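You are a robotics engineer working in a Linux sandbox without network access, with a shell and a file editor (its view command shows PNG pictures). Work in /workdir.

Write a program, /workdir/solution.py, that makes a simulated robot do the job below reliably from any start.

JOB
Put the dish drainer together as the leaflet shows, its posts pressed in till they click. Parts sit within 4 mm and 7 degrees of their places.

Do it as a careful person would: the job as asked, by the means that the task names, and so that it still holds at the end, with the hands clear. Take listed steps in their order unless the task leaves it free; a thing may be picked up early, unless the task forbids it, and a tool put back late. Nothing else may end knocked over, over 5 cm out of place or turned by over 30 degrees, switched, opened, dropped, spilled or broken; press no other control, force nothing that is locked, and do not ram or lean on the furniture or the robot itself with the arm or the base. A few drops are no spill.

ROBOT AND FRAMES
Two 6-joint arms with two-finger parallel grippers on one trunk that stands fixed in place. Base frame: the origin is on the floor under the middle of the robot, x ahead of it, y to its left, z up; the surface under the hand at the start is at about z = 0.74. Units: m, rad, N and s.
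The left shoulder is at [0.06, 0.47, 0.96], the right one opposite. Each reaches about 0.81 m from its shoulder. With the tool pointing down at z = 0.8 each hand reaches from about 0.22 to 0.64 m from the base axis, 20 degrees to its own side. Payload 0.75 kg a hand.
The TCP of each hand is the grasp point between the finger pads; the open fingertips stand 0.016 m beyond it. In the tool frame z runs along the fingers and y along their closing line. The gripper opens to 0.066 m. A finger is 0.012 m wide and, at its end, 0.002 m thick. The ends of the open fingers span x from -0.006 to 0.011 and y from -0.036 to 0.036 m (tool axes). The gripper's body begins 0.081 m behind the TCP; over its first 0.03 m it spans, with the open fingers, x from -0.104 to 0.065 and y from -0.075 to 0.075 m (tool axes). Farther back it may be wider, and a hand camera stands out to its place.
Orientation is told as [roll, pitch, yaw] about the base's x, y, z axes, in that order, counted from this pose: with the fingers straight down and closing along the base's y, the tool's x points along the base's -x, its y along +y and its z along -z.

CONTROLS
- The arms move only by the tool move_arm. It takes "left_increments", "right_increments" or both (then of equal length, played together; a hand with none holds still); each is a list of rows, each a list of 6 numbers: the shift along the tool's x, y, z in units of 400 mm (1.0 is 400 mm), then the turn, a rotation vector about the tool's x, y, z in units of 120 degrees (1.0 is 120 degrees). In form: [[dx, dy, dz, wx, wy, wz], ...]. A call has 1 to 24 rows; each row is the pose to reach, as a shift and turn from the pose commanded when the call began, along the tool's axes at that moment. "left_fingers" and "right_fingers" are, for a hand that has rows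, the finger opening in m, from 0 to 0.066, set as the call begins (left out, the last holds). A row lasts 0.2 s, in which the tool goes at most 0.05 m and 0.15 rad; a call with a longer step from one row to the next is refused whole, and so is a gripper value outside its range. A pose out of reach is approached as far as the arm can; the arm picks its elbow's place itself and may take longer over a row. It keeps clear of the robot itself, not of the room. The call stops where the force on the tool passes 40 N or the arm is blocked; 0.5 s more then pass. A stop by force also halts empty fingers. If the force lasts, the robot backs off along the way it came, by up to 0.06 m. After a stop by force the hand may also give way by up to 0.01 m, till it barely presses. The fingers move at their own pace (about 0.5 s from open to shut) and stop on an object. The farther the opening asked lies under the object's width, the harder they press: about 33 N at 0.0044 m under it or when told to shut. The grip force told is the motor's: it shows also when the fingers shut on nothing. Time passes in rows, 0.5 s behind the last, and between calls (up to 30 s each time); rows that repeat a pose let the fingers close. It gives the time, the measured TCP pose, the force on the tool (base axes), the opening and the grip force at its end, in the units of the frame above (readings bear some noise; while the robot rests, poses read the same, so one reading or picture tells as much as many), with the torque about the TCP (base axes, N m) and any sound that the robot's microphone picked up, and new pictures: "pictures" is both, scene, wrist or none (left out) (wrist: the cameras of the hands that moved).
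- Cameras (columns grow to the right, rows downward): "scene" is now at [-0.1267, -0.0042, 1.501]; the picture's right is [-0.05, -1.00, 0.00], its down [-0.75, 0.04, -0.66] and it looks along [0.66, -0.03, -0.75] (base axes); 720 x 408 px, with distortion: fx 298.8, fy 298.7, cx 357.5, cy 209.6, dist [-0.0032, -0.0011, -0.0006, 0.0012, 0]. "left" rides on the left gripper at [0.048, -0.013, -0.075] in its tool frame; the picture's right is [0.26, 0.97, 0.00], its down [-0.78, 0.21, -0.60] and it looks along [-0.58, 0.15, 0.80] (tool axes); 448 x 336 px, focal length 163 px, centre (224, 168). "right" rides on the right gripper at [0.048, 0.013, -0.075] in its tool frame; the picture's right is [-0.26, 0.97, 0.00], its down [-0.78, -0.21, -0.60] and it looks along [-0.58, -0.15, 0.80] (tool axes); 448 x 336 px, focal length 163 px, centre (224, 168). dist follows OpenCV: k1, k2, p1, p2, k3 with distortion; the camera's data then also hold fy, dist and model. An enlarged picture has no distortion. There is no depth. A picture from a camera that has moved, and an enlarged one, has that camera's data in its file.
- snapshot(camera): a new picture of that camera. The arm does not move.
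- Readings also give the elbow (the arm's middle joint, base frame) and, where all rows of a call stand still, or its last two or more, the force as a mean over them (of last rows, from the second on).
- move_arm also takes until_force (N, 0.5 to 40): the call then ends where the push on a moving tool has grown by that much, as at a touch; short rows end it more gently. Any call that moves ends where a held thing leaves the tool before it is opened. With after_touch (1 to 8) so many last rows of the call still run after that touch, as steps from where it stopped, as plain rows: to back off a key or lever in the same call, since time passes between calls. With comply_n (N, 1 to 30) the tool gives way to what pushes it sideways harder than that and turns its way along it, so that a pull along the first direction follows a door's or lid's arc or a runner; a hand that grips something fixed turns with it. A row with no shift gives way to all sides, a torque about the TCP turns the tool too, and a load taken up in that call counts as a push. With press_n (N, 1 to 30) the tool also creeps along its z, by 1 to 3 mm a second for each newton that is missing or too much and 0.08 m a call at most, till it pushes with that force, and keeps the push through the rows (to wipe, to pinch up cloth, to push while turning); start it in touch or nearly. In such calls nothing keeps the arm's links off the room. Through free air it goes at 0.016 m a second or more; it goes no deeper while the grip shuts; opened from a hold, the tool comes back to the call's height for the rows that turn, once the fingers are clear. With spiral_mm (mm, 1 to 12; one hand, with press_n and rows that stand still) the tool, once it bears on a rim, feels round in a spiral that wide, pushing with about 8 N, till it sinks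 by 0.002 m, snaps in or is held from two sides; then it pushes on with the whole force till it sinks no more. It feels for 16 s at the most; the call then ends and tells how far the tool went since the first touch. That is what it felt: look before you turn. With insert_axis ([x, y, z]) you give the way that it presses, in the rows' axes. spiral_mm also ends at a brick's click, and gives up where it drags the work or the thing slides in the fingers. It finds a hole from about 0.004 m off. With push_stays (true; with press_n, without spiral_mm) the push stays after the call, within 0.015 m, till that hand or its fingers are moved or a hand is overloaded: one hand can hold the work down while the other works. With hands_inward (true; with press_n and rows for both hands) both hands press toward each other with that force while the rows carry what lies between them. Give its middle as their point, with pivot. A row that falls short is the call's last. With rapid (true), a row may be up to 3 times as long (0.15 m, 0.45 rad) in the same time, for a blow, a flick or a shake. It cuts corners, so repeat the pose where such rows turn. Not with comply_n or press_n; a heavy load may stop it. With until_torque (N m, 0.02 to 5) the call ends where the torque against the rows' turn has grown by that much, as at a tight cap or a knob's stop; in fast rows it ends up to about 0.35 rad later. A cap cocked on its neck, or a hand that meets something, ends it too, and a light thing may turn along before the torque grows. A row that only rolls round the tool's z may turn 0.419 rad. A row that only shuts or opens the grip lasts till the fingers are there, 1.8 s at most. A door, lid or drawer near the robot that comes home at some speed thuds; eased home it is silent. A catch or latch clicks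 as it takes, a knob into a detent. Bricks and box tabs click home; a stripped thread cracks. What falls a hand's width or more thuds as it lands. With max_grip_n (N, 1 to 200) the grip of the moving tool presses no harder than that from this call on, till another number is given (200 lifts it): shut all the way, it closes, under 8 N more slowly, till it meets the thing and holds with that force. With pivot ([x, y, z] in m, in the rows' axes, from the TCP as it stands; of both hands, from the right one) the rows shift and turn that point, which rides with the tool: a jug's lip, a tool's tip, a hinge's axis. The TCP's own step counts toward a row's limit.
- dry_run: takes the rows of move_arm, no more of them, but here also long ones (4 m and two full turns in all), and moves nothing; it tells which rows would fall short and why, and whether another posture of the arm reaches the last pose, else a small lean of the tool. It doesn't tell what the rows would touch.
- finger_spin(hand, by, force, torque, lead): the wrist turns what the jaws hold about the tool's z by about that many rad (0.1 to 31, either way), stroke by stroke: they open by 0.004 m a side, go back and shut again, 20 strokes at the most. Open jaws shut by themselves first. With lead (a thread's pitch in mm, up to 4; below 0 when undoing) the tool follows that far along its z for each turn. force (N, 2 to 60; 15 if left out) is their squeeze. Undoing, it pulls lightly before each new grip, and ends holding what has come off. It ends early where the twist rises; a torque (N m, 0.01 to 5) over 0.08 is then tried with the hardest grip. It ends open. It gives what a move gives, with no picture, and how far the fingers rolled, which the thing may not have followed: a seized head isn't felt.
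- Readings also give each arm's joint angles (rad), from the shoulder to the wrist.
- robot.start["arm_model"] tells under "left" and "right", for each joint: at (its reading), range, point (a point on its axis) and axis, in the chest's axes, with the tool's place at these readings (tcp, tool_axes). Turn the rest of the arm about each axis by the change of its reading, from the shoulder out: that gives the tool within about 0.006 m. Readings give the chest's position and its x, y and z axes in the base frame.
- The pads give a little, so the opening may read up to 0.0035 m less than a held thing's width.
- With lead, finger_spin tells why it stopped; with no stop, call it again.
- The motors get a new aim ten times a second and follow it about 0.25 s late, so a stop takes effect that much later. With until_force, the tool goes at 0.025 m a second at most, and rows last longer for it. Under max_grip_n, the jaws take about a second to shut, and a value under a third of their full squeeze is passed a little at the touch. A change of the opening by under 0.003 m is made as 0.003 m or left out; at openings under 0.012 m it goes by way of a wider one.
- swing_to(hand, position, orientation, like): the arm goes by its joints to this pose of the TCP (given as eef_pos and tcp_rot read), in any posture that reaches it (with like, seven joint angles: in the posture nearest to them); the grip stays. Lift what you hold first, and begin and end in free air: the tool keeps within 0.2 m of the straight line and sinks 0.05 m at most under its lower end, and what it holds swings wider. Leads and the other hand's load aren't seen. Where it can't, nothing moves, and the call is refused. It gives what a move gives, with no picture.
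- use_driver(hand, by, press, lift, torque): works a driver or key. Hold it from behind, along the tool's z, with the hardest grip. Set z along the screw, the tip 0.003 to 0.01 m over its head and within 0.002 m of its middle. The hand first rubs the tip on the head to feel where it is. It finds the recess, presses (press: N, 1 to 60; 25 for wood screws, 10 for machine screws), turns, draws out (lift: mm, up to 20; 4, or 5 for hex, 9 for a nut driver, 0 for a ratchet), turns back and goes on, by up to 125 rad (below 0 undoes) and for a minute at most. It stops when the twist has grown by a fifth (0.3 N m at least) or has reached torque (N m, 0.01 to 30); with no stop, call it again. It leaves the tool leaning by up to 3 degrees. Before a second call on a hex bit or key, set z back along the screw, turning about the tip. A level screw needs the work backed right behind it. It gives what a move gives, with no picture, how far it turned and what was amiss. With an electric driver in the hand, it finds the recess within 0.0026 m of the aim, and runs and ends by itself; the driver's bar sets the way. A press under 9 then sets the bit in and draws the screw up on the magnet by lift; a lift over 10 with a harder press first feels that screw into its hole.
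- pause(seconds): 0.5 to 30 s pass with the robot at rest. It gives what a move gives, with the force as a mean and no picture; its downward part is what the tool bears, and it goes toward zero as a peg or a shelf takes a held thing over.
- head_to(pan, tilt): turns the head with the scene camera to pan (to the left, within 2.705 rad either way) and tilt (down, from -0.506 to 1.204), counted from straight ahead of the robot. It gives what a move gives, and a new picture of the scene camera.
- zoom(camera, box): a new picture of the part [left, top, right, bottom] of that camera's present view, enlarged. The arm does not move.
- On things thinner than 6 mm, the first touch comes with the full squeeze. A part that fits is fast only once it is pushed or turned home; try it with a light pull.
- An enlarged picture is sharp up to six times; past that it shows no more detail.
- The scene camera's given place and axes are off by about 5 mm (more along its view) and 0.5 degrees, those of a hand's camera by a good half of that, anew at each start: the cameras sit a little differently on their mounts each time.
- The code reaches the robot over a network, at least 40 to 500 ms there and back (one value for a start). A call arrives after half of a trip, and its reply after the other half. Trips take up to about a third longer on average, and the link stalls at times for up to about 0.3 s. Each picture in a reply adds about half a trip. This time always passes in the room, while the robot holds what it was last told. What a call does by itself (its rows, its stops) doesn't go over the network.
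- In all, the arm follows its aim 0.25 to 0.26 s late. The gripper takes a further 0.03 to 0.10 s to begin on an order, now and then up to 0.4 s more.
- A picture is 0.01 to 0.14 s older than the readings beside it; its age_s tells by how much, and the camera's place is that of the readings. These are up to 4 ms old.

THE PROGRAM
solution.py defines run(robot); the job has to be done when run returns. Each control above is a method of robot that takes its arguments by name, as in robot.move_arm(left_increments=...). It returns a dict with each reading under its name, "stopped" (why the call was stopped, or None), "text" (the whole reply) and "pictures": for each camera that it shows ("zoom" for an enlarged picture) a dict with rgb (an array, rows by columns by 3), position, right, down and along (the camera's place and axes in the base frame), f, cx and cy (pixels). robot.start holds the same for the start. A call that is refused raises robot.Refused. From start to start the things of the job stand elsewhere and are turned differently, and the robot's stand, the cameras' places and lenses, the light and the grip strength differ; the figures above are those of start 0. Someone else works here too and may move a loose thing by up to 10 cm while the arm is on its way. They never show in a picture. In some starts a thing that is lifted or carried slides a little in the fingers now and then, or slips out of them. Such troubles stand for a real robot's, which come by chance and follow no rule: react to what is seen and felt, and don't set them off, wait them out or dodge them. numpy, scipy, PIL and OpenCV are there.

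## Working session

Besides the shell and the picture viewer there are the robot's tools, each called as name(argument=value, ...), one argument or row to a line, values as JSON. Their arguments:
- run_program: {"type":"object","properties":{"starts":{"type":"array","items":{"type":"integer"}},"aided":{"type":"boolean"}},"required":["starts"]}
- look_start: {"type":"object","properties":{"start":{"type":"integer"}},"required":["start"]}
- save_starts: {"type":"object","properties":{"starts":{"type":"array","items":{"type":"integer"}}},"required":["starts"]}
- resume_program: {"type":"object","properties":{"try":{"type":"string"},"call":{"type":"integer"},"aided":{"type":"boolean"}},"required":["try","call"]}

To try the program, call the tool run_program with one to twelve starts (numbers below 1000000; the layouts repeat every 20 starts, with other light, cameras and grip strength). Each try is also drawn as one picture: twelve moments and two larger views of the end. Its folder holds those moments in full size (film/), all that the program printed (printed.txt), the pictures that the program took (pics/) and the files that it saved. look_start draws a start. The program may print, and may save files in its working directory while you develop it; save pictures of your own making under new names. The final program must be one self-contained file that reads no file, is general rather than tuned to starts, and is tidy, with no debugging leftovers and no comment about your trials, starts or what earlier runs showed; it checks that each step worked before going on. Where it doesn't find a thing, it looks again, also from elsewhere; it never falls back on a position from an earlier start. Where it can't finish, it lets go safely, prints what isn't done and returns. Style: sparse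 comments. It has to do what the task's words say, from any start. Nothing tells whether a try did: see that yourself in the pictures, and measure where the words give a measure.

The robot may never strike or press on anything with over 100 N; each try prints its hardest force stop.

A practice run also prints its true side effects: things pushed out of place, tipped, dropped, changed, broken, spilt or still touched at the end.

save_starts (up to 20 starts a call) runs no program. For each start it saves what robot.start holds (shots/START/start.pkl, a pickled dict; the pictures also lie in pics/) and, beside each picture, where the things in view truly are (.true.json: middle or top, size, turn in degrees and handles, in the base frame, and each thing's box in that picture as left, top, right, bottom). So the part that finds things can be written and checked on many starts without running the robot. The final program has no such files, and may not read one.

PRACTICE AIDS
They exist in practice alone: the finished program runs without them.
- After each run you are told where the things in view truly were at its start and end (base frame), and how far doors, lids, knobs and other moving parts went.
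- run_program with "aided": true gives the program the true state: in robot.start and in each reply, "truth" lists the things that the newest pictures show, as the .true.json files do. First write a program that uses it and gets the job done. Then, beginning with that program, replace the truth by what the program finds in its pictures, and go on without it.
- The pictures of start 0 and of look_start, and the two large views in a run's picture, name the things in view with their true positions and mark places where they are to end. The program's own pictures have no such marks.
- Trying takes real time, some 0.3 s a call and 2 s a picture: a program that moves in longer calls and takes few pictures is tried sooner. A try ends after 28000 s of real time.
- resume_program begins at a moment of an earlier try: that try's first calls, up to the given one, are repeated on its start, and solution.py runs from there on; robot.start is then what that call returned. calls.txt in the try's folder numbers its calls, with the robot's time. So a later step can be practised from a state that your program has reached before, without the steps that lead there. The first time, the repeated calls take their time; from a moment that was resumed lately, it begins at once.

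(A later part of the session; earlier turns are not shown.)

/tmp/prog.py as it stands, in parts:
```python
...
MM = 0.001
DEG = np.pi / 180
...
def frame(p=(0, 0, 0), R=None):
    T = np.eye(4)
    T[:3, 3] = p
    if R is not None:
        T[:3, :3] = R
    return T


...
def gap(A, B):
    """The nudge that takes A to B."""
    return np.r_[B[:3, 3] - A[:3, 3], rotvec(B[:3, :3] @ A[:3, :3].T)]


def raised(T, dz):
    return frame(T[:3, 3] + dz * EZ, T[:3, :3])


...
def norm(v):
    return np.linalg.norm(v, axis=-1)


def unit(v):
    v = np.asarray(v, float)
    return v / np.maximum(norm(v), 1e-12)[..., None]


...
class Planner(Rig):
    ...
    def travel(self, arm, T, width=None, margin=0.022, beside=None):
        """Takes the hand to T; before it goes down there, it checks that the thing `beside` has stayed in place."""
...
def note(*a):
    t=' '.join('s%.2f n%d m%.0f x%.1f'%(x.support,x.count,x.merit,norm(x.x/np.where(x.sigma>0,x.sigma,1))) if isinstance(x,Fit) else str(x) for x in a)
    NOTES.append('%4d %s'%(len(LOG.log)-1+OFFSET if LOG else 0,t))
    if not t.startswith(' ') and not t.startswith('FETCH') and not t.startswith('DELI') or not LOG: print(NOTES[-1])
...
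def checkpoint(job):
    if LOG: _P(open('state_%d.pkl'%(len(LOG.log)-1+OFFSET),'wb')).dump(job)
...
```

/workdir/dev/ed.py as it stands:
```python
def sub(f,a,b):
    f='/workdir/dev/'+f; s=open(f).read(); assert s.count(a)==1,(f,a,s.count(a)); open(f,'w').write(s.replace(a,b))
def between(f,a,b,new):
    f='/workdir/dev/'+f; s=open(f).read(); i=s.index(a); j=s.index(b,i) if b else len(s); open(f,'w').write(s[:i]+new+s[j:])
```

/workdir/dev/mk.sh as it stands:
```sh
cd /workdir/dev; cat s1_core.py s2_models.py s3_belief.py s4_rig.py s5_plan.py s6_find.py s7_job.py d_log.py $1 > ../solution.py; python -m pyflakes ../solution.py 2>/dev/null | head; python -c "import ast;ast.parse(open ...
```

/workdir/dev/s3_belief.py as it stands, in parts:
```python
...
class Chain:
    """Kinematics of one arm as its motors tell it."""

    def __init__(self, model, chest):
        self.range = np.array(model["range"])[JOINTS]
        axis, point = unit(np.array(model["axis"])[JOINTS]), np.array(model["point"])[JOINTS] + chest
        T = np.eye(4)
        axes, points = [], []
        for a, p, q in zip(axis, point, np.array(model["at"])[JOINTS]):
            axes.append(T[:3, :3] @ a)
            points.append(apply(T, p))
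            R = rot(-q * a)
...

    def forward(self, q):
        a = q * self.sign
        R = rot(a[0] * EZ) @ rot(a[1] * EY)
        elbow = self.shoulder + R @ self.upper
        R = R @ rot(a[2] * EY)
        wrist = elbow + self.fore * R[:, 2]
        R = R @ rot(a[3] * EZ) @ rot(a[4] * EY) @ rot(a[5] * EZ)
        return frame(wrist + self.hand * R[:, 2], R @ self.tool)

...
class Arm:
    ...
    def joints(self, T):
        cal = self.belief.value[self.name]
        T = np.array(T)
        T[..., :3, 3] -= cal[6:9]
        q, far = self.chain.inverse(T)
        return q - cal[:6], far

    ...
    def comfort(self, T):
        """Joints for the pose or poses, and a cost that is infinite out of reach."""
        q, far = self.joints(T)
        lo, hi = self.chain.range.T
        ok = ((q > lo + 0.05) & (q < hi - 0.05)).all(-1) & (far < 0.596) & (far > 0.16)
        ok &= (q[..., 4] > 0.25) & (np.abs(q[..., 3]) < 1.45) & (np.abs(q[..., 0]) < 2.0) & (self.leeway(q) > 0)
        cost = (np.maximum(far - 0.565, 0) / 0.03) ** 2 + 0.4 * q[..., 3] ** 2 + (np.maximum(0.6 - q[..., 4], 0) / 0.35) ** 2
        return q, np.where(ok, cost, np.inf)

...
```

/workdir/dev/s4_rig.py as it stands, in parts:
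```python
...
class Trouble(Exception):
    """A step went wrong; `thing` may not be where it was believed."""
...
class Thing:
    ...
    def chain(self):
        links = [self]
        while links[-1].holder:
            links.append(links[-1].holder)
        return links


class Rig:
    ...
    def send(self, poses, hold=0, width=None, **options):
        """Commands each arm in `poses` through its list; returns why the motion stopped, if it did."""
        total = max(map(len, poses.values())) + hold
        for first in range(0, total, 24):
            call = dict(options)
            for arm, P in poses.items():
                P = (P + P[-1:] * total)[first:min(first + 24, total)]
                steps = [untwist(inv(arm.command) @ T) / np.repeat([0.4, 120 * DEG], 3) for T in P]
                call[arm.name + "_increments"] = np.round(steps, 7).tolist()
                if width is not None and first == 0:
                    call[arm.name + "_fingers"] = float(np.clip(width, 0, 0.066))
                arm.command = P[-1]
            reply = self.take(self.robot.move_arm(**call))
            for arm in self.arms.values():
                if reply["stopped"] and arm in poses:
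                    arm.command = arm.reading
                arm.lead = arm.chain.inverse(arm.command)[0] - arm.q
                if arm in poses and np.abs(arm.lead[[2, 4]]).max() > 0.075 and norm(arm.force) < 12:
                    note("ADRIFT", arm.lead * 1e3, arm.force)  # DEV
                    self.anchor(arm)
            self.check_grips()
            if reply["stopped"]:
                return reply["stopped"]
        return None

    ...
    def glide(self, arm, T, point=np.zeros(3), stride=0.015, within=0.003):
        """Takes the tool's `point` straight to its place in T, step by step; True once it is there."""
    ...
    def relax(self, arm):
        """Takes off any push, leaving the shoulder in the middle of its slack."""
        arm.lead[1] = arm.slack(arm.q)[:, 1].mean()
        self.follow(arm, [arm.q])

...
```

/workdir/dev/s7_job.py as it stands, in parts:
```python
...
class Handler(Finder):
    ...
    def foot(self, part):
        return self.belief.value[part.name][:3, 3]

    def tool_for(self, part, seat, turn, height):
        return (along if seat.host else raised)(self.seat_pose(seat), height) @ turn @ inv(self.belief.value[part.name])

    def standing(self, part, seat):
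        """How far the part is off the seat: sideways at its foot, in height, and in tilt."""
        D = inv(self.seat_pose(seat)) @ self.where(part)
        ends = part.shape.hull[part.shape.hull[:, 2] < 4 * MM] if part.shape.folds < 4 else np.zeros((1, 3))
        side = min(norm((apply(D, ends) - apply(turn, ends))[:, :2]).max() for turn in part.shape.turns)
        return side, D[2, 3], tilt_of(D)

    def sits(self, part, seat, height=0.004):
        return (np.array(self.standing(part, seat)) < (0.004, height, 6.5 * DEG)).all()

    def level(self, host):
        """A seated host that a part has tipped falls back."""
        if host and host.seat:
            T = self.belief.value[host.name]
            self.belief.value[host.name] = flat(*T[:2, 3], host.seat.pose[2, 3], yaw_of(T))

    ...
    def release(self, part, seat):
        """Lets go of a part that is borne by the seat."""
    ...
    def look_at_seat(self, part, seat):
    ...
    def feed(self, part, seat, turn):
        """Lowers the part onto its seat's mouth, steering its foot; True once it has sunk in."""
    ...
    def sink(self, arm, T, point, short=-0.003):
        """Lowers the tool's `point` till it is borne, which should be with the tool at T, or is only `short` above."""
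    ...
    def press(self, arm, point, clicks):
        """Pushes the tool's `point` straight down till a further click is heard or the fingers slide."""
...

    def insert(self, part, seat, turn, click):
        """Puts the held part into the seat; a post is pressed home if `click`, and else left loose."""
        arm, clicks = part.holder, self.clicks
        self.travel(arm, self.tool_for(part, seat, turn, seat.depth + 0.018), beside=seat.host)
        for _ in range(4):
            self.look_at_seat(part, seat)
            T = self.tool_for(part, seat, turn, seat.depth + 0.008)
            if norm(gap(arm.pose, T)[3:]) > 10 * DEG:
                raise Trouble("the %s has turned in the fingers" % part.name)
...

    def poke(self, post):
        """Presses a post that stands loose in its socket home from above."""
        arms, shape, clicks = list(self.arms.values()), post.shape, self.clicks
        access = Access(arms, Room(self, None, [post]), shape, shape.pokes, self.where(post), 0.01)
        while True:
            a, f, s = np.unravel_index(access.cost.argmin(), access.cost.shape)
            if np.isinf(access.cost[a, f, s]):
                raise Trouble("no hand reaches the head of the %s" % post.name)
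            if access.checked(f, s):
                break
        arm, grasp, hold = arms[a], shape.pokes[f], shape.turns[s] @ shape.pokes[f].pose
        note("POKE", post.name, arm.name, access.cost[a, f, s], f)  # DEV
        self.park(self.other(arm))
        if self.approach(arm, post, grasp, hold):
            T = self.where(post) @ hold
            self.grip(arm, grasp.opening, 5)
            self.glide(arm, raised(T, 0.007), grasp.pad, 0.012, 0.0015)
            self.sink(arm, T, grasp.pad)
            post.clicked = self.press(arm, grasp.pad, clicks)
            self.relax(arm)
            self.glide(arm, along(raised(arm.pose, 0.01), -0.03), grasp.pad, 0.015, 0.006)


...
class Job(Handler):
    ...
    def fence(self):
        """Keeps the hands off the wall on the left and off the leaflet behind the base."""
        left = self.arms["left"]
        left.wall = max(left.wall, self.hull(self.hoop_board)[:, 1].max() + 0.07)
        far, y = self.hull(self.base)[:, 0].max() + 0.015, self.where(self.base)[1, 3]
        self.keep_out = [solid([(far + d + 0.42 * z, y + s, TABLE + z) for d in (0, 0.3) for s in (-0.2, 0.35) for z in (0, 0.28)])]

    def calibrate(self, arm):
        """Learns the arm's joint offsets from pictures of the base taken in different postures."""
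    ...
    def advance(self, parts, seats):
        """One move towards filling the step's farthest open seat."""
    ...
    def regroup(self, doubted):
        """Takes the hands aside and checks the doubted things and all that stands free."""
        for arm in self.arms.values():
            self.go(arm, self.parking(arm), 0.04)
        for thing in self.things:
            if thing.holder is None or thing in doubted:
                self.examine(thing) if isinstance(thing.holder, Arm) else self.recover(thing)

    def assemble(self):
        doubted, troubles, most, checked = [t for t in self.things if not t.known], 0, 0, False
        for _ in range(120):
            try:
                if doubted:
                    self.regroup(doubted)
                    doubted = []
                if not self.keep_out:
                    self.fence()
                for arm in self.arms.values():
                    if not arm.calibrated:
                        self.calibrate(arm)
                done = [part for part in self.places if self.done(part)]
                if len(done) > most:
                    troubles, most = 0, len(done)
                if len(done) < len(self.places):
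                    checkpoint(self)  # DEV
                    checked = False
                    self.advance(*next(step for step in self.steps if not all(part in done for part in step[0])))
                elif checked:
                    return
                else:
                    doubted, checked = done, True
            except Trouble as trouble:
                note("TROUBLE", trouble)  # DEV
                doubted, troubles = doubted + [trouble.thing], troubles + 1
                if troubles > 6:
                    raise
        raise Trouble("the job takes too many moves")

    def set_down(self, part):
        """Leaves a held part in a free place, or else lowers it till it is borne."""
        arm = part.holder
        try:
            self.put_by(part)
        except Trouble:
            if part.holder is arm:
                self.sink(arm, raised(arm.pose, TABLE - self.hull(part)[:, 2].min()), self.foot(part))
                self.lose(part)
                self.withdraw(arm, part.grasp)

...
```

```bash
cd /workdir/dev; cat > e38.py <<'E'
from ed import *
sub('s3_belief.py','''    def forward(self, q):
        a = q * self.sign''','''    def within_reach(self, T):
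        """The pose drawn in so far that the elbow keeps some bend."""
        wrist = T[:3, 3] - self.hand * T[:3, 2] - self.shoulder
        return frame(T[:3, 3] - unit(wrist) * max(norm(wrist) - self.STRETCH, 0), T[:3, :3])

    def forward(self, q):
        a = q * self.sign''')
sub('s3_belief.py','''    """Kinematics of one arm as its motors tell it."""
''','''    """Kinematics of one arm as its motors tell it."""
    STRETCH = 0.599
''')
sub('s3_belief.py','''        cost = (np.maximum(far - 0.565, 0) / 0.03) ** 2 + 0.4 * q[..., 3] ** 2 + (np.maximum(0.6 - q[..., 4], 0) / 0.35) ** 2
''','''        cost = (np.maximum(far - 0.565, 0) / 0.03) ** 2 + (np.maximum(far - 0.588, 0) / 0.005) ** 2
        cost += 0.4 * q[..., 3] ** 2 + (np.maximum(0.6 - q[..., 4], 0) / 0.35) ** 2
''')
sub('s4_rig.py','''                P = (P + P[-1:] * total)[first:min(first + 24, total)]
''','''                P = [arm.chain.within_reach(T) for T in (P + P[-1:] * total)[first:min(first + 24, total)]]
''')
between('s7_job.py','''    def insert(self, part, seat, turn, click):''','''    def poke(self, post):''','''    def lower(self, part, seat, turn, click):
        """Takes the part from over the seat down into it; False if it catches on the way."""
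        arm, clicks = part.holder, self.clicks
        if seat.depth:
            if not self.feed(part, seat, turn):
                return False
            self.look_at_seat(part, seat)
            if not self.sits(part, seat, seat.depth - 0.003):
                return False
        self.level(seat.host)
        seated = self.tool_for(part, seat, turn, 0.0)
        if click:
            self.sink(arm, seated, self.foot(part), 0.002)
            self.press(arm, self.foot(part), clicks)
        elif part.shape.pokes and seat.host:
            self.glide(arm, raised(seated, 0.005), self.foot(part), 0.003, 0.002)
        else:
            self.sink(arm, seated, self.foot(part))
            if seat.depth and abs(self.standing(part, seat)[1]) > 0.003:
                self.look_at_seat(part, seat)
                return self.sits(part, seat, 0.006)
        return True

    def insert(self, part, seat, turn, click):
        """Puts the held part into the seat; a post is pressed home if `click`, and else left loose."""
        arm, clicks = part.holder, self.clicks
        self.travel(arm, self.tool_for(part, seat, turn, seat.depth + 0.018), beside=seat.host)
        for _ in range(4):
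            self.look_at_seat(part, seat)
            T = self.tool_for(part, seat, turn, seat.depth + 0.008)
            if norm(gap(arm.pose, T)[3:]) > 10 * DEG or arm.joints(T)[1] > Chain.STRETCH - MM:
                raise Trouble("the %s has turned in the fingers" % part.name)
            self.glide(arm, T, self.foot(part), 0.008, 0.002)
            if self.lower(part, seat, turn, click):
                part.clicked = self.clicks > clicks
                return self.release(part, seat)
            self.relax(arm)
            self.glide(arm, raised(arm.pose, 0.014), self.foot(part))
        raise Trouble("the %s does not go in" % part.name, part)

''')
between('s7_job.py','''    def assemble(self):''','''    def set_down(self, part):''','''    def assemble(self):
        """Works through the steps, and looks each one over with the hands aside before going on."""
        doubted, troubles, most, checked = [t for t in self.things if not t.known], 0, 0, 0
        for _ in range(130):
            try:
                if doubted:
                    self.regroup(doubted)
                    doubted = []
                if not self.keep_out:
                    self.fence()
                for arm in self.arms.values():
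                    if not arm.calibrated:
                        self.calibrate(arm)
                done = [part for part in self.places if self.done(part)]
                if len(done) > most:
                    troubles, most = 0, len(done)
                step = next((k for k, (parts, _) in enumerate(self.steps) if set(parts) - set(done)), len(self.steps))
                if step > checked:
                    doubted = self.steps[step - 1][0] if step < len(self.steps) else done
                elif step == len(self.steps):
                    return
                else:
                    checkpoint(self)  # DEV
                    self.advance(*self.steps[step])
                checked = step
            except Trouble as trouble:
                note("TROUBLE", trouble)  # DEV
                doubted, troubles = doubted + [trouble.thing], troubles + 1
                if troubles > 6:
                    raise
        raise Trouble("the job takes too many moves")

''')
E
python e38.py; sh mk.sh; (python b2.py 0 1 2 3 4 5 6 7 8 9 > /tmp/b2_a.txt 2>&1 &) ; python b2.py 10 11 12 13 14 15 16 17 18 19 > /tmp/b2_b.txt 2>&1; sleep 10; for s in a b; do diff <(sed 's/ [0-9]*s$//' /tmp/b2_old_$s.txt) <(sed 's/ [0-9]*s$//' /tmp/b2_$s.txt); done
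```

```text
8c8
< 7  h:L30 h:L30 h:L10 h:L10 h:L10 h:L10 s:R0w>[ 0.24 -0.04] s:L0w c:R12>[ 0.25 -0.1 ] c:L12 d:L30 d:L30 p:L45 p:R35 p:R15 p:R0
---
> 7  h:L30 h:L30 h:L10 h:L10 h:L10 h:L10 s:R0w>[ 0.24 -0.04] s:L0w c:R12>[ 0.25 -0.1 ] c:L12 d:L40 d:L30 p:R10>b p:L0 p:R35 p:R15 p:R0
1,2c1,2
< 10  h:L30 h:L30 h:L30 h:L10 h:L10 h:L10 s:R6w c:R0 d:R20 d:R10 p:R40>b p:L50 p:R60 p:R40 p:R25
< 11  h:L10 h:L30 h:L30 h:L30 h:L30 h:L30 s:R0w c:R0 d:R0 d:R0 p:R45 p:R30 p:R15 p:R0
---
> 10  h:L30 h:L30 h:L30 h:L10 h:L10 h:L10 s:R6w c:R0 d:R20 d:R10 p:R60>b p:L35 p:R60 p:R40 p:R25
> 11  h:L10 h:L30 h:L30 h:L30 h:L30 h:L30 s:R0w c:R0 d:R0 d:R0 p:R50 p:R30 p:R15 p:R0
```

run_program(
  starts=[174,176,177,179,190,187,184,195],
)

```text
start 174: the program ran to its end; ended at 1496 s after 1007 calls; force stops 0; side effects: none; picture: runs/038_start174/film.png
truly, at the start (base frame, m): drainer base middle [0.43, 0.015, 0.753], turned -90.0 degrees; plate hoop middle [0.393, 0.427, 0.794], turned -97.0 degrees; plate hoop middle [0.389, 0.391, 0.794], turned -97.0 degrees; plate hoop middle [0.384, 0.355, 0.794], turned -97.0 degrees; plate hoop middle [0.38, 0.319, 0.794], turned -97.0 degrees; plate hoop middle [0.376, 0.284, 0.794], turned -97.0 degrees; plate hoop middle [0.371, 0.248, 0.794], turned -97.0 degrees; teal cutlery cup middle [0.324, -0.407, 0.79], turned -102.0 degrees; cup divider middle [0.399, -0.217, 0.8], turned -89.0 degrees; cup divider middle [0.347, -0.218, 0.8], turned -89.0 degrees; yellow sponge dish middle [0.43, -0.308, 0.763], turned 8.0 degrees; teal glass post middle [0.504, -0.218, 0.807], turned -89.0 degrees; teal glass post middle [0.505, -0.274, 0.807], turned -89.0 degrees; teal glass post middle [0.506, -0.33, 0.807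], turned -89.0 degrees; teal glass post middle [0.507, -0.386, 0.807], turned -89.0 degrees; hoop board middle [0.382, 0.337, 0.758], turned -97.0 degrees
truly, at the end (base frame, m): drainer base middle [0.43, 0.015, 0.753], turned -90.0 degrees; plate hoop middle [0.398, 0.156, 0.792], turned 90.0 degrees; plate hoop middle [0.398, 0.128, 0.792], turned 90.0 degrees; plate hoop middle [0.398, 0.098, 0.792], turned 90.0 degrees; plate hoop middle [0.398, 0.068, 0.792], turned 90.0 degrees; plate hoop middle [0.397, 0.038, 0.792], turned 90.0 degrees; plate hoop middle [0.398, 0.006, 0.792], turned 90.0 degrees; teal cutlery cup middle [0.397, -0.109, 0.788], turned 90.0 degrees; cup divider middle [0.414, -0.108, 0.802], turned -90.0 degrees; cup divider middle [0.38, -0.108, 0.802], turned 90.0 degrees; yellow sponge dish middle [0.398, -0.041, 0.761], turned 90.0 degrees; teal glass post middle [0.504, 0.141, 0.806], turned -51.0 degrees; teal glass post middle [0.504, 0.057, 0.806], turned 41.0 degrees; teal glass post middle [0.504, -0.027, 0.806], turned 90.0 degrees; teal glass post middle [0.504, -0.111, 0.806], turned -40.0 degrees; hoop board middle [0.385, 0.336, 0.758], turned -97.0 degrees
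  93 PLACED hoop 1 [0.23 0.19 2.26]
 153 PLACED hoop 2 [0.44 0.04 0.67]
 214 PLACED hoop 3 [ 0.45 -0.11  0.08]
 249 PLACED hoop 4 [1.04 0.03 0.48]
 249 TROUBLE the hoop 4 binds in its seat
 318 PLACED hoop 4 [ 0.49 -0.01  0.22]
 377 PLACED hoop 5 [0.57 0.09 0.81]
 438 PLACED hoop 6 [0.97 0.1  1.2 ]
 502 PLACED sponge dish [0.59 0.05 0.43]
 556 PLACED cutlery cup [ 0.12 -0.53  0.26]
 621 PLACED divider 2 [0.42 0.34 0.35]
 683 PLACED divider 1 [0.43 0.06 0.17]
 747 PLACED post 1 [0.16 0.35 0.16]
 804 PLACED post 1 [ 0.43 -0.08  0.15]
 869 PLACED post 2 [ 0.43 -0.1   0.2 ]
 930 PLACED post 3 [0.04 0.1  0.1 ]
 987 PLACED post 4 [ 0.49 -0.03  0.44]
The dish drainer is put together.
1007 cpu 94 calls 1008

start 176: the program ran to its end; ended at 1716 s after 1028 calls; force stops 0; side effects: none; picture: runs/038_start176/film.png
truly, at the start (base frame, m): drainer base middle [0.396, 0.1, 0.753], turned -90.0 degrees; plate hoop middle [0.41, 0.525, 0.794], turned -90.0 degrees; plate hoop middle [0.41, 0.489, 0.794], turned -90.0 degrees; plate hoop middle [0.41, 0.453, 0.794], turned -90.0 degrees; plate hoop middle [0.41, 0.417, 0.794], turned -90.0 degrees; plate hoop middle [0.41, 0.381, 0.794], turned -90.0 degrees; plate hoop middle [0.41, 0.345, 0.794], turned -90.0 degrees; teal cutlery cup middle [0.338, -0.333, 0.79], turned 118.0 degrees; cup divider middle [0.405, -0.128, 0.8], turned -89.0 degrees; cup divider middle [0.353, -0.129, 0.8], turned -89.0 degrees; yellow sponge dish middle [0.449, -0.333, 0.763], turned 164.0 degrees; teal glass post middle [0.51, -0.128, 0.807], turned -89.0 degrees; teal glass post middle [0.511, -0.184, 0.807], turned -89.0 degrees; teal glass post middle [0.512, -0.24, 0.807], turned -89.0 degrees; teal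 glass post middle [0.514, -0.296, 0.807], turned -89.0 degrees; folded teal t-shirt middle [0.405, -0.655, 0.771], turned -89.0 degrees
truly, at the end (base frame, m): drainer base middle [0.396, 0.099, 0.753], turned -90.0 degrees; plate hoop middle [0.365, 0.242, 0.792], turned -90.0 degrees; plate hoop middle [0.365, 0.213, 0.792], turned -90.0 degrees; plate hoop middle [0.365, 0.182, 0.792], turned -90.0 degrees; plate hoop middle [0.364, 0.152, 0.792], turned 90.0 degrees; plate hoop middle [0.364, 0.122, 0.792], turned 90.0 degrees; plate hoop middle [0.364, 0.093, 0.792], turned 90.0 degrees; teal cutlery cup middle [0.364, -0.025, 0.788], turned -90.0 degrees; cup divider middle [0.381, -0.024, 0.802], turned 90.0 degrees; cup divider middle [0.348, -0.025, 0.802], turned 90.0 degrees; yellow sponge dish middle [0.364, 0.044, 0.761], turned 90.0 degrees; teal glass post middle [0.471, 0.225, 0.806], turned 158.0 degrees; teal glass post middle [0.47, 0.141, 0.806], turned 31.0 degrees; teal glass post middle [0.47, 0.057, 0.806], turned 41.0 degrees; teal glass post middle [0.469, -0.027, 0.806], turned -57.0 degrees; hoop board middle [0.412, 0.437, 0.758], turned -89.0 degrees
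  97 PLACED hoop 1 [ 0.16 -0.09  0.27]
 161 PLACED hoop 2 [ 0.23 -0.08  0.11]
 221 PLACED hoop 3 [ 0.11 -0.11  0.54]
 279 PLACED hoop 4 [ 0.2  -0.11  0.2 ]
 310 PLACED hoop 5 [ 1.22 -0.16  0.46]
 310 TROUBLE the hoop 5 binds in its seat
 377 PLACED hoop 5 [0.28 0.15 0.4 ]
 438 PLACED hoop 6 [0.25 0.06 0.39]
 496 PLACED sponge dish [ 0.37 -0.42  0.5 ]
 550 PLACED cutlery cup [ 0.56 -0.42  0.6 ]
 619 PLACED divider 2 [0.11 0.64 0.12]
 683 PLACED divider 1 [0.07 0.27 0.24]
 745 PLACED post 1 [0.64 0.13 0.47]
 802 PLACED post 1 [0.08 0.41 0.35]
 862 PLACED post 2 [0.16 0.21 0.16]
 922 PLACED post 3 [ 0.16 -0.34  0.16]
1009 PLACED post 4 [ 0.25 -0.05  0.48]
The dish drainer is put together.
1028 cpu 97 calls 1029

start 177: the program ran to its end; ended at 1331 s after 954 calls; force stops 0; side effects: none; picture: runs/038_start177/film.png
truly, at the start (base frame, m): drainer base middle [0.43, 0.015, 0.753], turned -90.0 degrees; plate hoop middle [0.442, 0.427, 0.794], turned -99.0 degrees; plate hoop middle [0.436, 0.392, 0.794], turned -99.0 degrees; plate hoop middle [0.43, 0.356, 0.794], turned -99.0 degrees; plate hoop middle [0.424, 0.321, 0.794], turned -99.0 degrees; plate hoop middle [0.418, 0.285, 0.794], turned -99.0 degrees; plate hoop middle [0.413, 0.25, 0.794], turned -99.0 degrees; teal cutlery cup middle [0.336, -0.431, 0.788], turned -162.0 degrees; cup divider middle [0.393, -0.207, 0.8], turned -89.0 degrees; cup divider middle [0.341, -0.208, 0.8], turned -89.0 degrees; yellow sponge dish middle [0.395, -0.292, 0.763], turned -89.0 degrees; teal glass post middle [0.498, -0.207, 0.807], turned -89.0 degrees; teal glass post middle [0.499, -0.263, 0.807], turned -89.0 degrees; teal glass post middle [0.501, -0.319, 0.807], turned -89.0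 degrees; teal glass post middle [0.502, -0.375, 0.807], turned -89.0 degrees; hoop board middle [0.427, 0.338, 0.758], turned -99.0 degrees
truly, at the end (base frame, m): drainer base middle [0.429, 0.015, 0.753], turned -90.0 degrees; plate hoop middle [0.397, 0.158, 0.792], turned 90.0 degrees; plate hoop middle [0.397, 0.128, 0.792], turned 90.0 degrees; plate hoop middle [0.397, 0.098, 0.792], turned 90.0 degrees; plate hoop middle [0.397, 0.068, 0.792], turned 90.0 degrees; plate hoop middle [0.397, 0.036, 0.792], turned 90.0 degrees; plate hoop middle [0.397, 0.008, 0.792], turned 90.0 degrees; teal cutlery cup middle [0.397, -0.109, 0.788], turned 90.0 degrees; cup divider middle [0.414, -0.109, 0.802], turned 90.0 degrees; cup divider middle [0.381, -0.109, 0.802], turned 90.0 degrees; yellow sponge dish middle [0.397, -0.041, 0.761], turned -90.0 degrees; teal glass post middle [0.503, 0.141, 0.806], turned -41.0 degrees; teal glass post middle [0.503, 0.057, 0.806], turned 40.0 degrees; teal glass post middle [0.503, -0.027, 0.806], turned 90.0 degrees; teal glass post middle [0.503, -0.111, 0.806], turned -70.0 degrees; hoop board middle [0.431, 0.338, 0.758], turned -100.0 degrees
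  91 PLACED hoop 1 [0.65 0.02 0.3 ]
 150 PLACED hoop 2 [ 0.32 -0.05  2.36]
 210 PLACED hoop 3 [ 0.74 -0.11  0.32]
 273 PLACED hoop 4 [ 0.56 -0.11  0.26]
 336 PLACED hoop 5 [ 0.69 -0.01  0.3 ]
 397 PLACED hoop 6 [ 0.65 -0.15  0.43]
 455 PLACED sponge dish [1.07 0.41 0.44]
 507 PLACED cutlery cup [ 0.32 -0.24  0.17]
 571 PLACED divider 2 [0.2  0.19 0.31]
 635 PLACED divider 1 [0.14 0.11 0.27]
 701 PLACED post 1 [0.17 0.07 0.1 ]
 762 PLACED post 1 [ 0.78 -0.29  0.22]
 823 PLACED post 2 [0.33 0.31 0.28]
 879 PLACED post 3 [ 0.22 -0.05  0.26]
 935 PLACED post 4 [ 0.32 -0.03  0.31]
The dish drainer is put together.
 954 cpu 93 calls 955

start 179: the program ran to its end; ended at 1355 s after 970 calls; force stops 0; side effects: none; picture: runs/038_start179/film.png
truly, at the start (base frame, m): drainer base middle [0.486, 0.016, 0.753], turned -89.0 degrees; plate hoop middle [0.452, 0.431, 0.794], turned -95.0 degrees; plate hoop middle [0.449, 0.395, 0.794], turned -95.0 degrees; plate hoop middle [0.446, 0.359, 0.794], turned -95.0 degrees; plate hoop middle [0.442, 0.323, 0.794], turned -95.0 degrees; plate hoop middle [0.439, 0.287, 0.794], turned -95.0 degrees; plate hoop middle [0.436, 0.252, 0.794], turned -95.0 degrees; teal cutlery cup middle [0.45, -0.405, 0.79], turned -22.0 degrees; cup divider middle [0.486, -0.216, 0.8], turned -84.0 degrees; cup divider middle [0.434, -0.222, 0.8], turned -84.0 degrees; yellow sponge dish middle [0.383, -0.265, 0.762], turned -4.0 degrees; teal glass post middle [0.591, -0.208, 0.807], turned -84.0 degrees; teal glass post middle [0.596, -0.264, 0.807], turned -84.0 degrees; teal glass post middle [0.602, -0.32, 0.807], turned -84.0 degrees; teal glass post middle [0.608, -0.375, 0.807], turned -84.0 degrees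; folded teal t-shirt middle [0.505, -0.754, 0.771], turned -89.0 degrees
truly, at the end (base frame, m): drainer base middle [0.484, 0.014, 0.753], turned -89.0 degrees; plate hoop middle [0.451, 0.156, 0.792], turned 91.0 degrees; plate hoop middle [0.451, 0.126, 0.792], turned 91.0 degrees; plate hoop middle [0.452, 0.096, 0.792], turned 91.0 degrees; plate hoop middle [0.452, 0.066, 0.792], turned 91.0 degrees; plate hoop middle [0.452, 0.036, 0.792], turned 91.0 degrees; plate hoop middle [0.453, 0.006, 0.792], turned 91.0 degrees; teal cutlery cup middle [0.454, -0.111, 0.788], turned 91.0 degrees; cup divider middle [0.471, -0.11, 0.802], turned 91.0 degrees; cup divider middle [0.437, -0.111, 0.802], turned -89.0 degrees; yellow sponge dish middle [0.454, -0.042, 0.761], turned -89.0 degrees; teal glass post middle [0.557, 0.141, 0.806], turned 31.0 degrees; teal glass post middle [0.558, 0.057, 0.806], turned 22.0 degrees; teal glass post middle [0.559, -0.027, 0.806], turned -32.0 degrees; teal glass post middle [0.56, -0.111, 0.806], turned -79.0 degrees; hoop board middle [0.445, 0.341, 0.758], turned -94.0 degrees
  88 PLACED hoop 1 [0.19 0.04 0.41]
 148 PLACED hoop 2 [ 0.65 -0.1   0.03]
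 207 PLACED hoop 3 [ 0.34 -0.09  0.15]
 270 PLACED hoop 4 [1.14 0.17 0.29]
 330 PLACED hoop 5 [ 0.81 -0.1   0.7 ]
 390 PLACED hoop 6 [ 0.26 -0.11  0.29]
 456 PLACED sponge dish [1.08 0.04 0.09]
 513 PLACED cutlery cup [ 0.62 -0.34  0.34]
 580 PLACED divider 2 [0.35 0.28 0.21]
 636 PLACED divider 1 [0.84 0.26 0.2 ]
 696 PLACED post 1 [0.07 0.43 0.15]
 755 PLACED post 1 [ 0.27 -0.02  0.23]
 821 PLACED post 2 [1.57 0.17 0.63]
 886 PLACED post 3 [0.32 0.53 0.17]
 950 PLACED post 4 [ 0.11 -0.27  0.44]
The dish drainer is put together.
 970 cpu 91 calls 971

start 190: the program ran to its end; ended at 1503 s after 954 calls; force stops 0; side effects: none; picture: runs/038_start190/film.png
truly, at the start (base frame, m): drainer base middle [0.527, 0.012, 0.753], turned -93.0 degrees; plate hoop middle [0.526, 0.426, 0.794], turned -89.0 degrees; plate hoop middle [0.527, 0.39, 0.794], turned -89.0 degrees; plate hoop middle [0.527, 0.354, 0.794], turned -89.0 degrees; plate hoop middle [0.528, 0.318, 0.794], turned -89.0 degrees; plate hoop middle [0.529, 0.282, 0.794], turned -89.0 degrees; plate hoop middle [0.529, 0.246, 0.794], turned -89.0 degrees; teal cutlery cup middle [0.453, -0.419, 0.79], turned 165.0 degrees; cup divider middle [0.503, -0.213, 0.8], turned -92.0 degrees; cup divider middle [0.451, -0.211, 0.8], turned -92.0 degrees; yellow sponge dish middle [0.389, -0.296, 0.761], turned 68.0 degrees; teal glass post middle [0.608, -0.22, 0.807], turned -92.0 degrees; teal glass post middle [0.606, -0.276, 0.807], turned -92.0 degrees; teal glass post middle [0.604, -0.332, 0.807], turned -92.0 degrees; teal glass post middle [0.602, -0.388, 0.807], turned -92.0 degrees; post board middle [0.52, -0.302, 0.754], turned -92.0 degrees
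truly, at the end (base frame, m): drainer base middle [0.524, 0.01, 0.753], turned -94.0 degrees; plate hoop middle [0.502, 0.155, 0.792], turned -94.0 degrees; plate hoop middle [0.5, 0.125, 0.792], turned -94.0 degrees; plate hoop middle [0.498, 0.095, 0.792], turned -93.0 degrees; plate hoop middle [0.496, 0.065, 0.792], turned -94.0 degrees; plate hoop middle [0.494, 0.035, 0.792], turned -94.0 degrees; plate hoop middle [0.492, 0.005, 0.792], turned -94.0 degrees; teal cutlery cup middle [0.485, -0.111, 0.788], turned -94.0 degrees; cup divider middle [0.502, -0.113, 0.802], turned 86.0 degrees; cup divider middle [0.468, -0.11, 0.802], turned -94.0 degrees; yellow sponge dish middle [0.488, -0.043, 0.761], turned -94.0 degrees; teal glass post middle [0.606, 0.131, 0.806], turned -7.0 degrees; teal glass post middle [0.601, 0.047, 0.806], turned 16.0 degrees; teal glass post middle [0.595, -0.037, 0.806], turned 13.0 degrees; teal glass post middle [0.59, -0.121, 0.806], turned -43.0 degrees; hoop board middle [0.526, 0.337, 0.758], turned -89.0 degrees
  89 PLACED hoop 1 [0.6 0.  0.1]
 150 PLACED hoop 2 [ 0.39 -0.05  0.08]
 209 PLACED hoop 3 [ 0.98 -0.08  0.74]
 269 PLACED hoop 4 [0.28 0.03 0.18]
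 325 PLACED hoop 5 [ 0.82 -0.23  0.79]
 382 PLACED hoop 6 [ 0.75 -0.25  0.69]
 437 PLACED sponge dish [ 0.25 -0.58  0.52]
 491 PLACED cutlery cup [ 0.74 -0.07  0.65]
 558 PLACED divider 2 [0.15 0.57 0.34]
 617 PLACED divider 1 [0.37 0.73 0.17]
 681 PLACED post 1 [0.37 1.01 0.29]
 740 PLACED post 1 [ 0.32 -0.    0.02]
 803 PLACED post 2 [0.85 0.21 0.36]
 867 PLACED post 3 [ 1.09 -0.16  0.58]
 934 PLACED post 4 [ 0.61 -0.7   0.2 ]
The dish drainer is put together.
 954 cpu 90 calls 955

start 187: the program ran to its end; ended at 1347 s after 981 calls; force stops 0; side effects: none; picture: runs/038_start187/film.png
truly, at the start (base frame, m): drainer base middle [0.399, 0.123, 0.753], turned 96.0 degrees; plate hoop middle [0.409, 0.527, 0.794], turned -90.0 degrees; plate hoop middle [0.409, 0.491, 0.794], turned -90.0 degrees; plate hoop middle [0.41, 0.455, 0.794], turned -90.0 degrees; plate hoop middle [0.41, 0.419, 0.794], turned -90.0 degrees; plate hoop middle [0.41, 0.383, 0.794], turned -90.0 degrees; plate hoop middle [0.41, 0.347, 0.794], turned -90.0 degrees; teal cutlery cup middle [0.418, -0.318, 0.789], turned -167.0 degrees; cup divider middle [0.414, -0.1, 0.8], turned -90.0 degrees; cup divider middle [0.362, -0.101, 0.8], turned -90.0 degrees; yellow sponge dish middle [0.356, -0.199, 0.763], turned 87.0 degrees; teal glass post middle [0.519, -0.103, 0.807], turned -90.0 degrees; teal glass post middle [0.519, -0.159, 0.807], turned -90.0 degrees; teal glass post middle [0.519, -0.215, 0.807], turned -90.0 degrees; teal glass post middle [0.519, -0.271, 0.807], turned -90.0 degrees; post board middle [0.434, -0.188, 0.754], turned -90.0 degrees
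truly, at the end (base frame, m): drainer base middle [0.399, 0.122, 0.753], turned 96.0 degrees; plate hoop middle [0.43, 0.132, 0.792], turned 96.0 degrees; plate hoop middle [0.433, 0.102, 0.792], turned 96.0 degrees; plate hoop middle [0.436, 0.072, 0.792], turned 96.0 degrees; plate hoop middle [0.439, 0.043, 0.792], turned 96.0 degrees; plate hoop middle [0.442, 0.013, 0.792], turned 96.0 degrees; plate hoop middle [0.445, -0.017, 0.792], turned 96.0 degrees; teal cutlery cup middle [0.418, 0.248, 0.788], turned 96.0 degrees; cup divider middle [0.435, 0.25, 0.802], turned 96.0 degrees; cup divider middle [0.401, 0.247, 0.802], turned 96.0 degrees; yellow sponge dish middle [0.425, 0.181, 0.761], turned 96.0 degrees; teal glass post middle [0.313, 0.24, 0.806], turned 88.0 degrees; teal glass post middle [0.321, 0.156, 0.806], turned 15.0 degrees; teal glass post middle [0.33, 0.073, 0.806], turned -102.0 degrees; teal glass post middle [0.338, -0.011, 0.806], turned 116.0 degrees; hoop board middle [0.408, 0.438, 0.758], turned -90.0 degrees
  97 PLACED hoop 1 [ 0.09 -0.02  0.25]
 156 PLACED hoop 2 [ 0.23 -0.05  0.73]
 216 PLACED hoop 3 [0.66 0.05 0.47]
 274 PLACED hoop 4 [ 0.76 -0.01  0.46]
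 335 PLACED hoop 5 [0.63 0.05 0.84]
 393 PLACED hoop 6 [ 0.08 -0.01  0.26]
 441 PLACED sponge dish [ 0.4  -1.36  0.52]
 486 PLACED sponge dish [ 0.77 -0.31  0.58]
 526 PLACED cutlery cup [ 1.03 -0.46  0.1 ]
 573 PLACED cutlery cup [ 0.49 -0.15  0.24]
 644 PLACED divider 2 [0.44 0.13 0.2 ]
 707 PLACED divider 1 [0.08 0.06 0.2 ]
 777 PLACED post 1 [0.46 0.39 0.14]
 846 PLACED post 2 [0.51 0.22 0.13]
 907 PLACED post 3 [ 0.06 -0.2   0.37]
 962 PLACED post 4 [0.49 0.23 0.33]
The dish drainer is put together.
 981 cpu 95 calls 982

start 184: the program ran to its end; ended at 1240 s after 965 calls; force stops 0; side effects: none; picture: runs/038_start184/film.png
truly, at the start (base frame, m): drainer base middle [0.49, 0.016, 0.753], turned -88.0 degrees; plate hoop middle [0.446, 0.423, 0.794], turned -84.0 degrees; plate hoop middle [0.45, 0.388, 0.794], turned -84.0 degrees; plate hoop middle [0.453, 0.352, 0.794], turned -84.0 degrees; plate hoop middle [0.457, 0.316, 0.794], turned -84.0 degrees; plate hoop middle [0.461, 0.28, 0.794], turned -84.0 degrees; plate hoop middle [0.464, 0.244, 0.794], turned -84.0 degrees; teal cutlery cup middle [0.407, -0.425, 0.788], turned -140.0 degrees; cup divider middle [0.44, -0.205, 0.8], turned -92.0 degrees; cup divider middle [0.388, -0.203, 0.8], turned -92.0 degrees; yellow sponge dish middle [0.438, -0.29, 0.763], turned -92.0 degrees; teal glass post middle [0.545, -0.211, 0.807], turned -92.0 degrees; teal glass post middle [0.543, -0.267, 0.807], turned -92.0 degrees; teal glass post middle [0.542, -0.323, 0.807], turned -92.0 degrees; teal glass post middle [0.54, -0.379, 0.807], turned -92.0 degrees; hoop board middle [0.455, 0.334, 0.758], turned -84.0 degrees
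truly, at the end (base frame, m): drainer base middle [0.489, 0.015, 0.753], turned -88.0 degrees; plate hoop middle [0.453, 0.157, 0.792], turned 92.0 degrees; plate hoop middle [0.454, 0.127, 0.792], turned 92.0 degrees; plate hoop middle [0.455, 0.097, 0.792], turned 92.0 degrees; plate hoop middle [0.456, 0.067, 0.792], turned -88.0 degrees; plate hoop middle [0.457, 0.037, 0.792], turned -88.0 degrees; plate hoop middle [0.458, 0.007, 0.792], turned 92.0 degrees; teal cutlery cup middle [0.462, -0.11, 0.788], turned -88.0 degrees; cup divider middle [0.479, -0.109, 0.802], turned 92.0 degrees; cup divider middle [0.444, -0.11, 0.802], turned 92.0 degrees; yellow sponge dish middle [0.459, -0.042, 0.761], turned -89.0 degrees; teal glass post middle [0.559, 0.143, 0.806], turned -48.0 degrees; teal glass post middle [0.562, 0.059, 0.806], turned 32.0 degrees; teal glass post middle [0.565, -0.025, 0.806], turned 33.0 degrees; teal glass post middle [0.567, -0.109, 0.806], turned -66.0 degrees; hoop board middle [0.459, 0.333, 0.758], turned -84.0 degrees
  90 PLACED hoop 1 [ 0.68 -0.14  2.14]
 149 PLACED hoop 2 [ 0.13 -0.07  0.19]
 213 PLACED hoop 3 [ 0.65 -0.1   0.22]
 273 PLACED hoop 4 [ 0.42 -0.19  0.07]
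 336 PLACED hoop 5 [0.39 0.03 0.11]
 405 PLACED hoop 6 [ 0.3  -0.01  0.23]
 462 PLACED sponge dish [ 0.97 -0.64  1.67]
 515 PLACED cutlery cup [ 0.53 -0.16  0.26]
 584 PLACED divider 2 [0.42 0.35 0.33]
 642 PLACED divider 1 [0.33 0.2  0.31]
 709 PLACED post 1 [0.31 0.7  0.14]
 764 PLACED post 1 [0.25 0.1  0.3 ]
 826 PLACED post 2 [0.86 0.12 0.28]
 886 PLACED post 3 [ 0.55 -0.11  0.33]
 945 PLACED post 4 [0.29 0.33 0.53]
The dish drainer is put together.
 965 cpu 93 calls 966

start 195: the program ran to its end; ended at 1651 s after 982 calls; force stops 0; side effects: none; picture: runs/038_start195/film.png
truly, at the start (base frame, m): drainer base middle [0.496, 0.015, 0.753], turned -90.0 degrees; plate hoop middle [0.42, 0.426, 0.794], turned -84.0 degrees; plate hoop middle [0.424, 0.391, 0.794], turned -84.0 degrees; plate hoop middle [0.428, 0.355, 0.794], turned -84.0 degrees; plate hoop middle [0.432, 0.319, 0.794], turned -84.0 degrees; plate hoop middle [0.436, 0.283, 0.794], turned -84.0 degrees; plate hoop middle [0.44, 0.248, 0.794], turned -84.0 degrees; teal cutlery cup middle [0.399, -0.4, 0.79], turned -2.0 degrees; cup divider middle [0.442, -0.21, 0.8], turned -86.0 degrees; cup divider middle [0.39, -0.214, 0.8], turned -86.0 degrees; yellow sponge dish middle [0.495, -0.313, 0.763], turned 166.0 degrees; teal glass post middle [0.547, -0.205, 0.807], turned -86.0 degrees; teal glass post middle [0.551, -0.261, 0.807], turned -86.0 degrees; teal glass post middle [0.555, -0.316, 0.807], turned -86.0 degrees; teal glass post middle [0.56, -0.372, 0.807], turned -86.0 degrees; post board middle [0.469, -0.296, 0.754], turned -86.0 degrees
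truly, at the end (base frame, m): drainer base middle [0.494, 0.014, 0.753], turned -90.0 degrees; plate hoop middle [0.463, 0.155, 0.792], turned 90.0 degrees; plate hoop middle [0.463, 0.127, 0.792], turned 90.0 degrees; plate hoop middle [0.463, 0.097, 0.792], turned 90.0 degrees; plate hoop middle [0.463, 0.067, 0.792], turned 90.0 degrees; plate hoop middle [0.463, 0.039, 0.792], turned 90.0 degrees; plate hoop middle [0.463, 0.007, 0.792], turned 90.0 degrees; teal cutlery cup middle [0.462, -0.11, 0.788], turned -90.0 degrees; cup divider middle [0.479, -0.111, 0.802], turned 90.0 degrees; cup divider middle [0.445, -0.111, 0.802], turned 90.0 degrees; yellow sponge dish middle [0.462, -0.042, 0.761], turned 90.0 degrees; teal glass post middle [0.569, 0.14, 0.806], turned -43.0 degrees; teal glass post middle [0.568, 0.056, 0.806], turned 39.0 degrees; teal glass post middle [0.568, -0.028, 0.806], turned 40.0 degrees; teal glass post middle [0.568, -0.112, 0.806], turned -39.0 degrees; hoop board middle [0.432, 0.336, 0.758], turned -84.0 degrees
  94 PLACED hoop 1 [1.48 0.08 0.66]
 155 PLACED hoop 2 [0.5  0.3  2.16]
 222 PLACED hoop 3 [0.3  0.03 0.16]
 285 PLACED hoop 4 [0.23 0.01 0.09]
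 347 PLACED hoop 5 [ 0.36 -0.01  0.37]
 407 PLACED hoop 6 [ 0.91 -0.04  2.49]
 466 PLACED sponge dish [ 0.83 -0.57  0.25]
 523 PLACED cutlery cup [ 0.69 -0.57  0.24]
 592 PLACED divider 2 [0.12 0.33 0.23]
 654 PLACED divider 1 [0.71 0.14 0.4 ]
 723 PLACED post 1 [0.31 0.74 0.29]
 775 PLACED post 1 [ 0.58 -0.26  0.16]
 838 PLACED post 2 [0.55 0.08 0.36]
 899 PLACED post 3 [0.13 0.02 0.32]
 962 PLACED post 4 [ 0.38 -0.2   0.68]
The dish drainer is put together.
 982 cpu 96 calls 983
```

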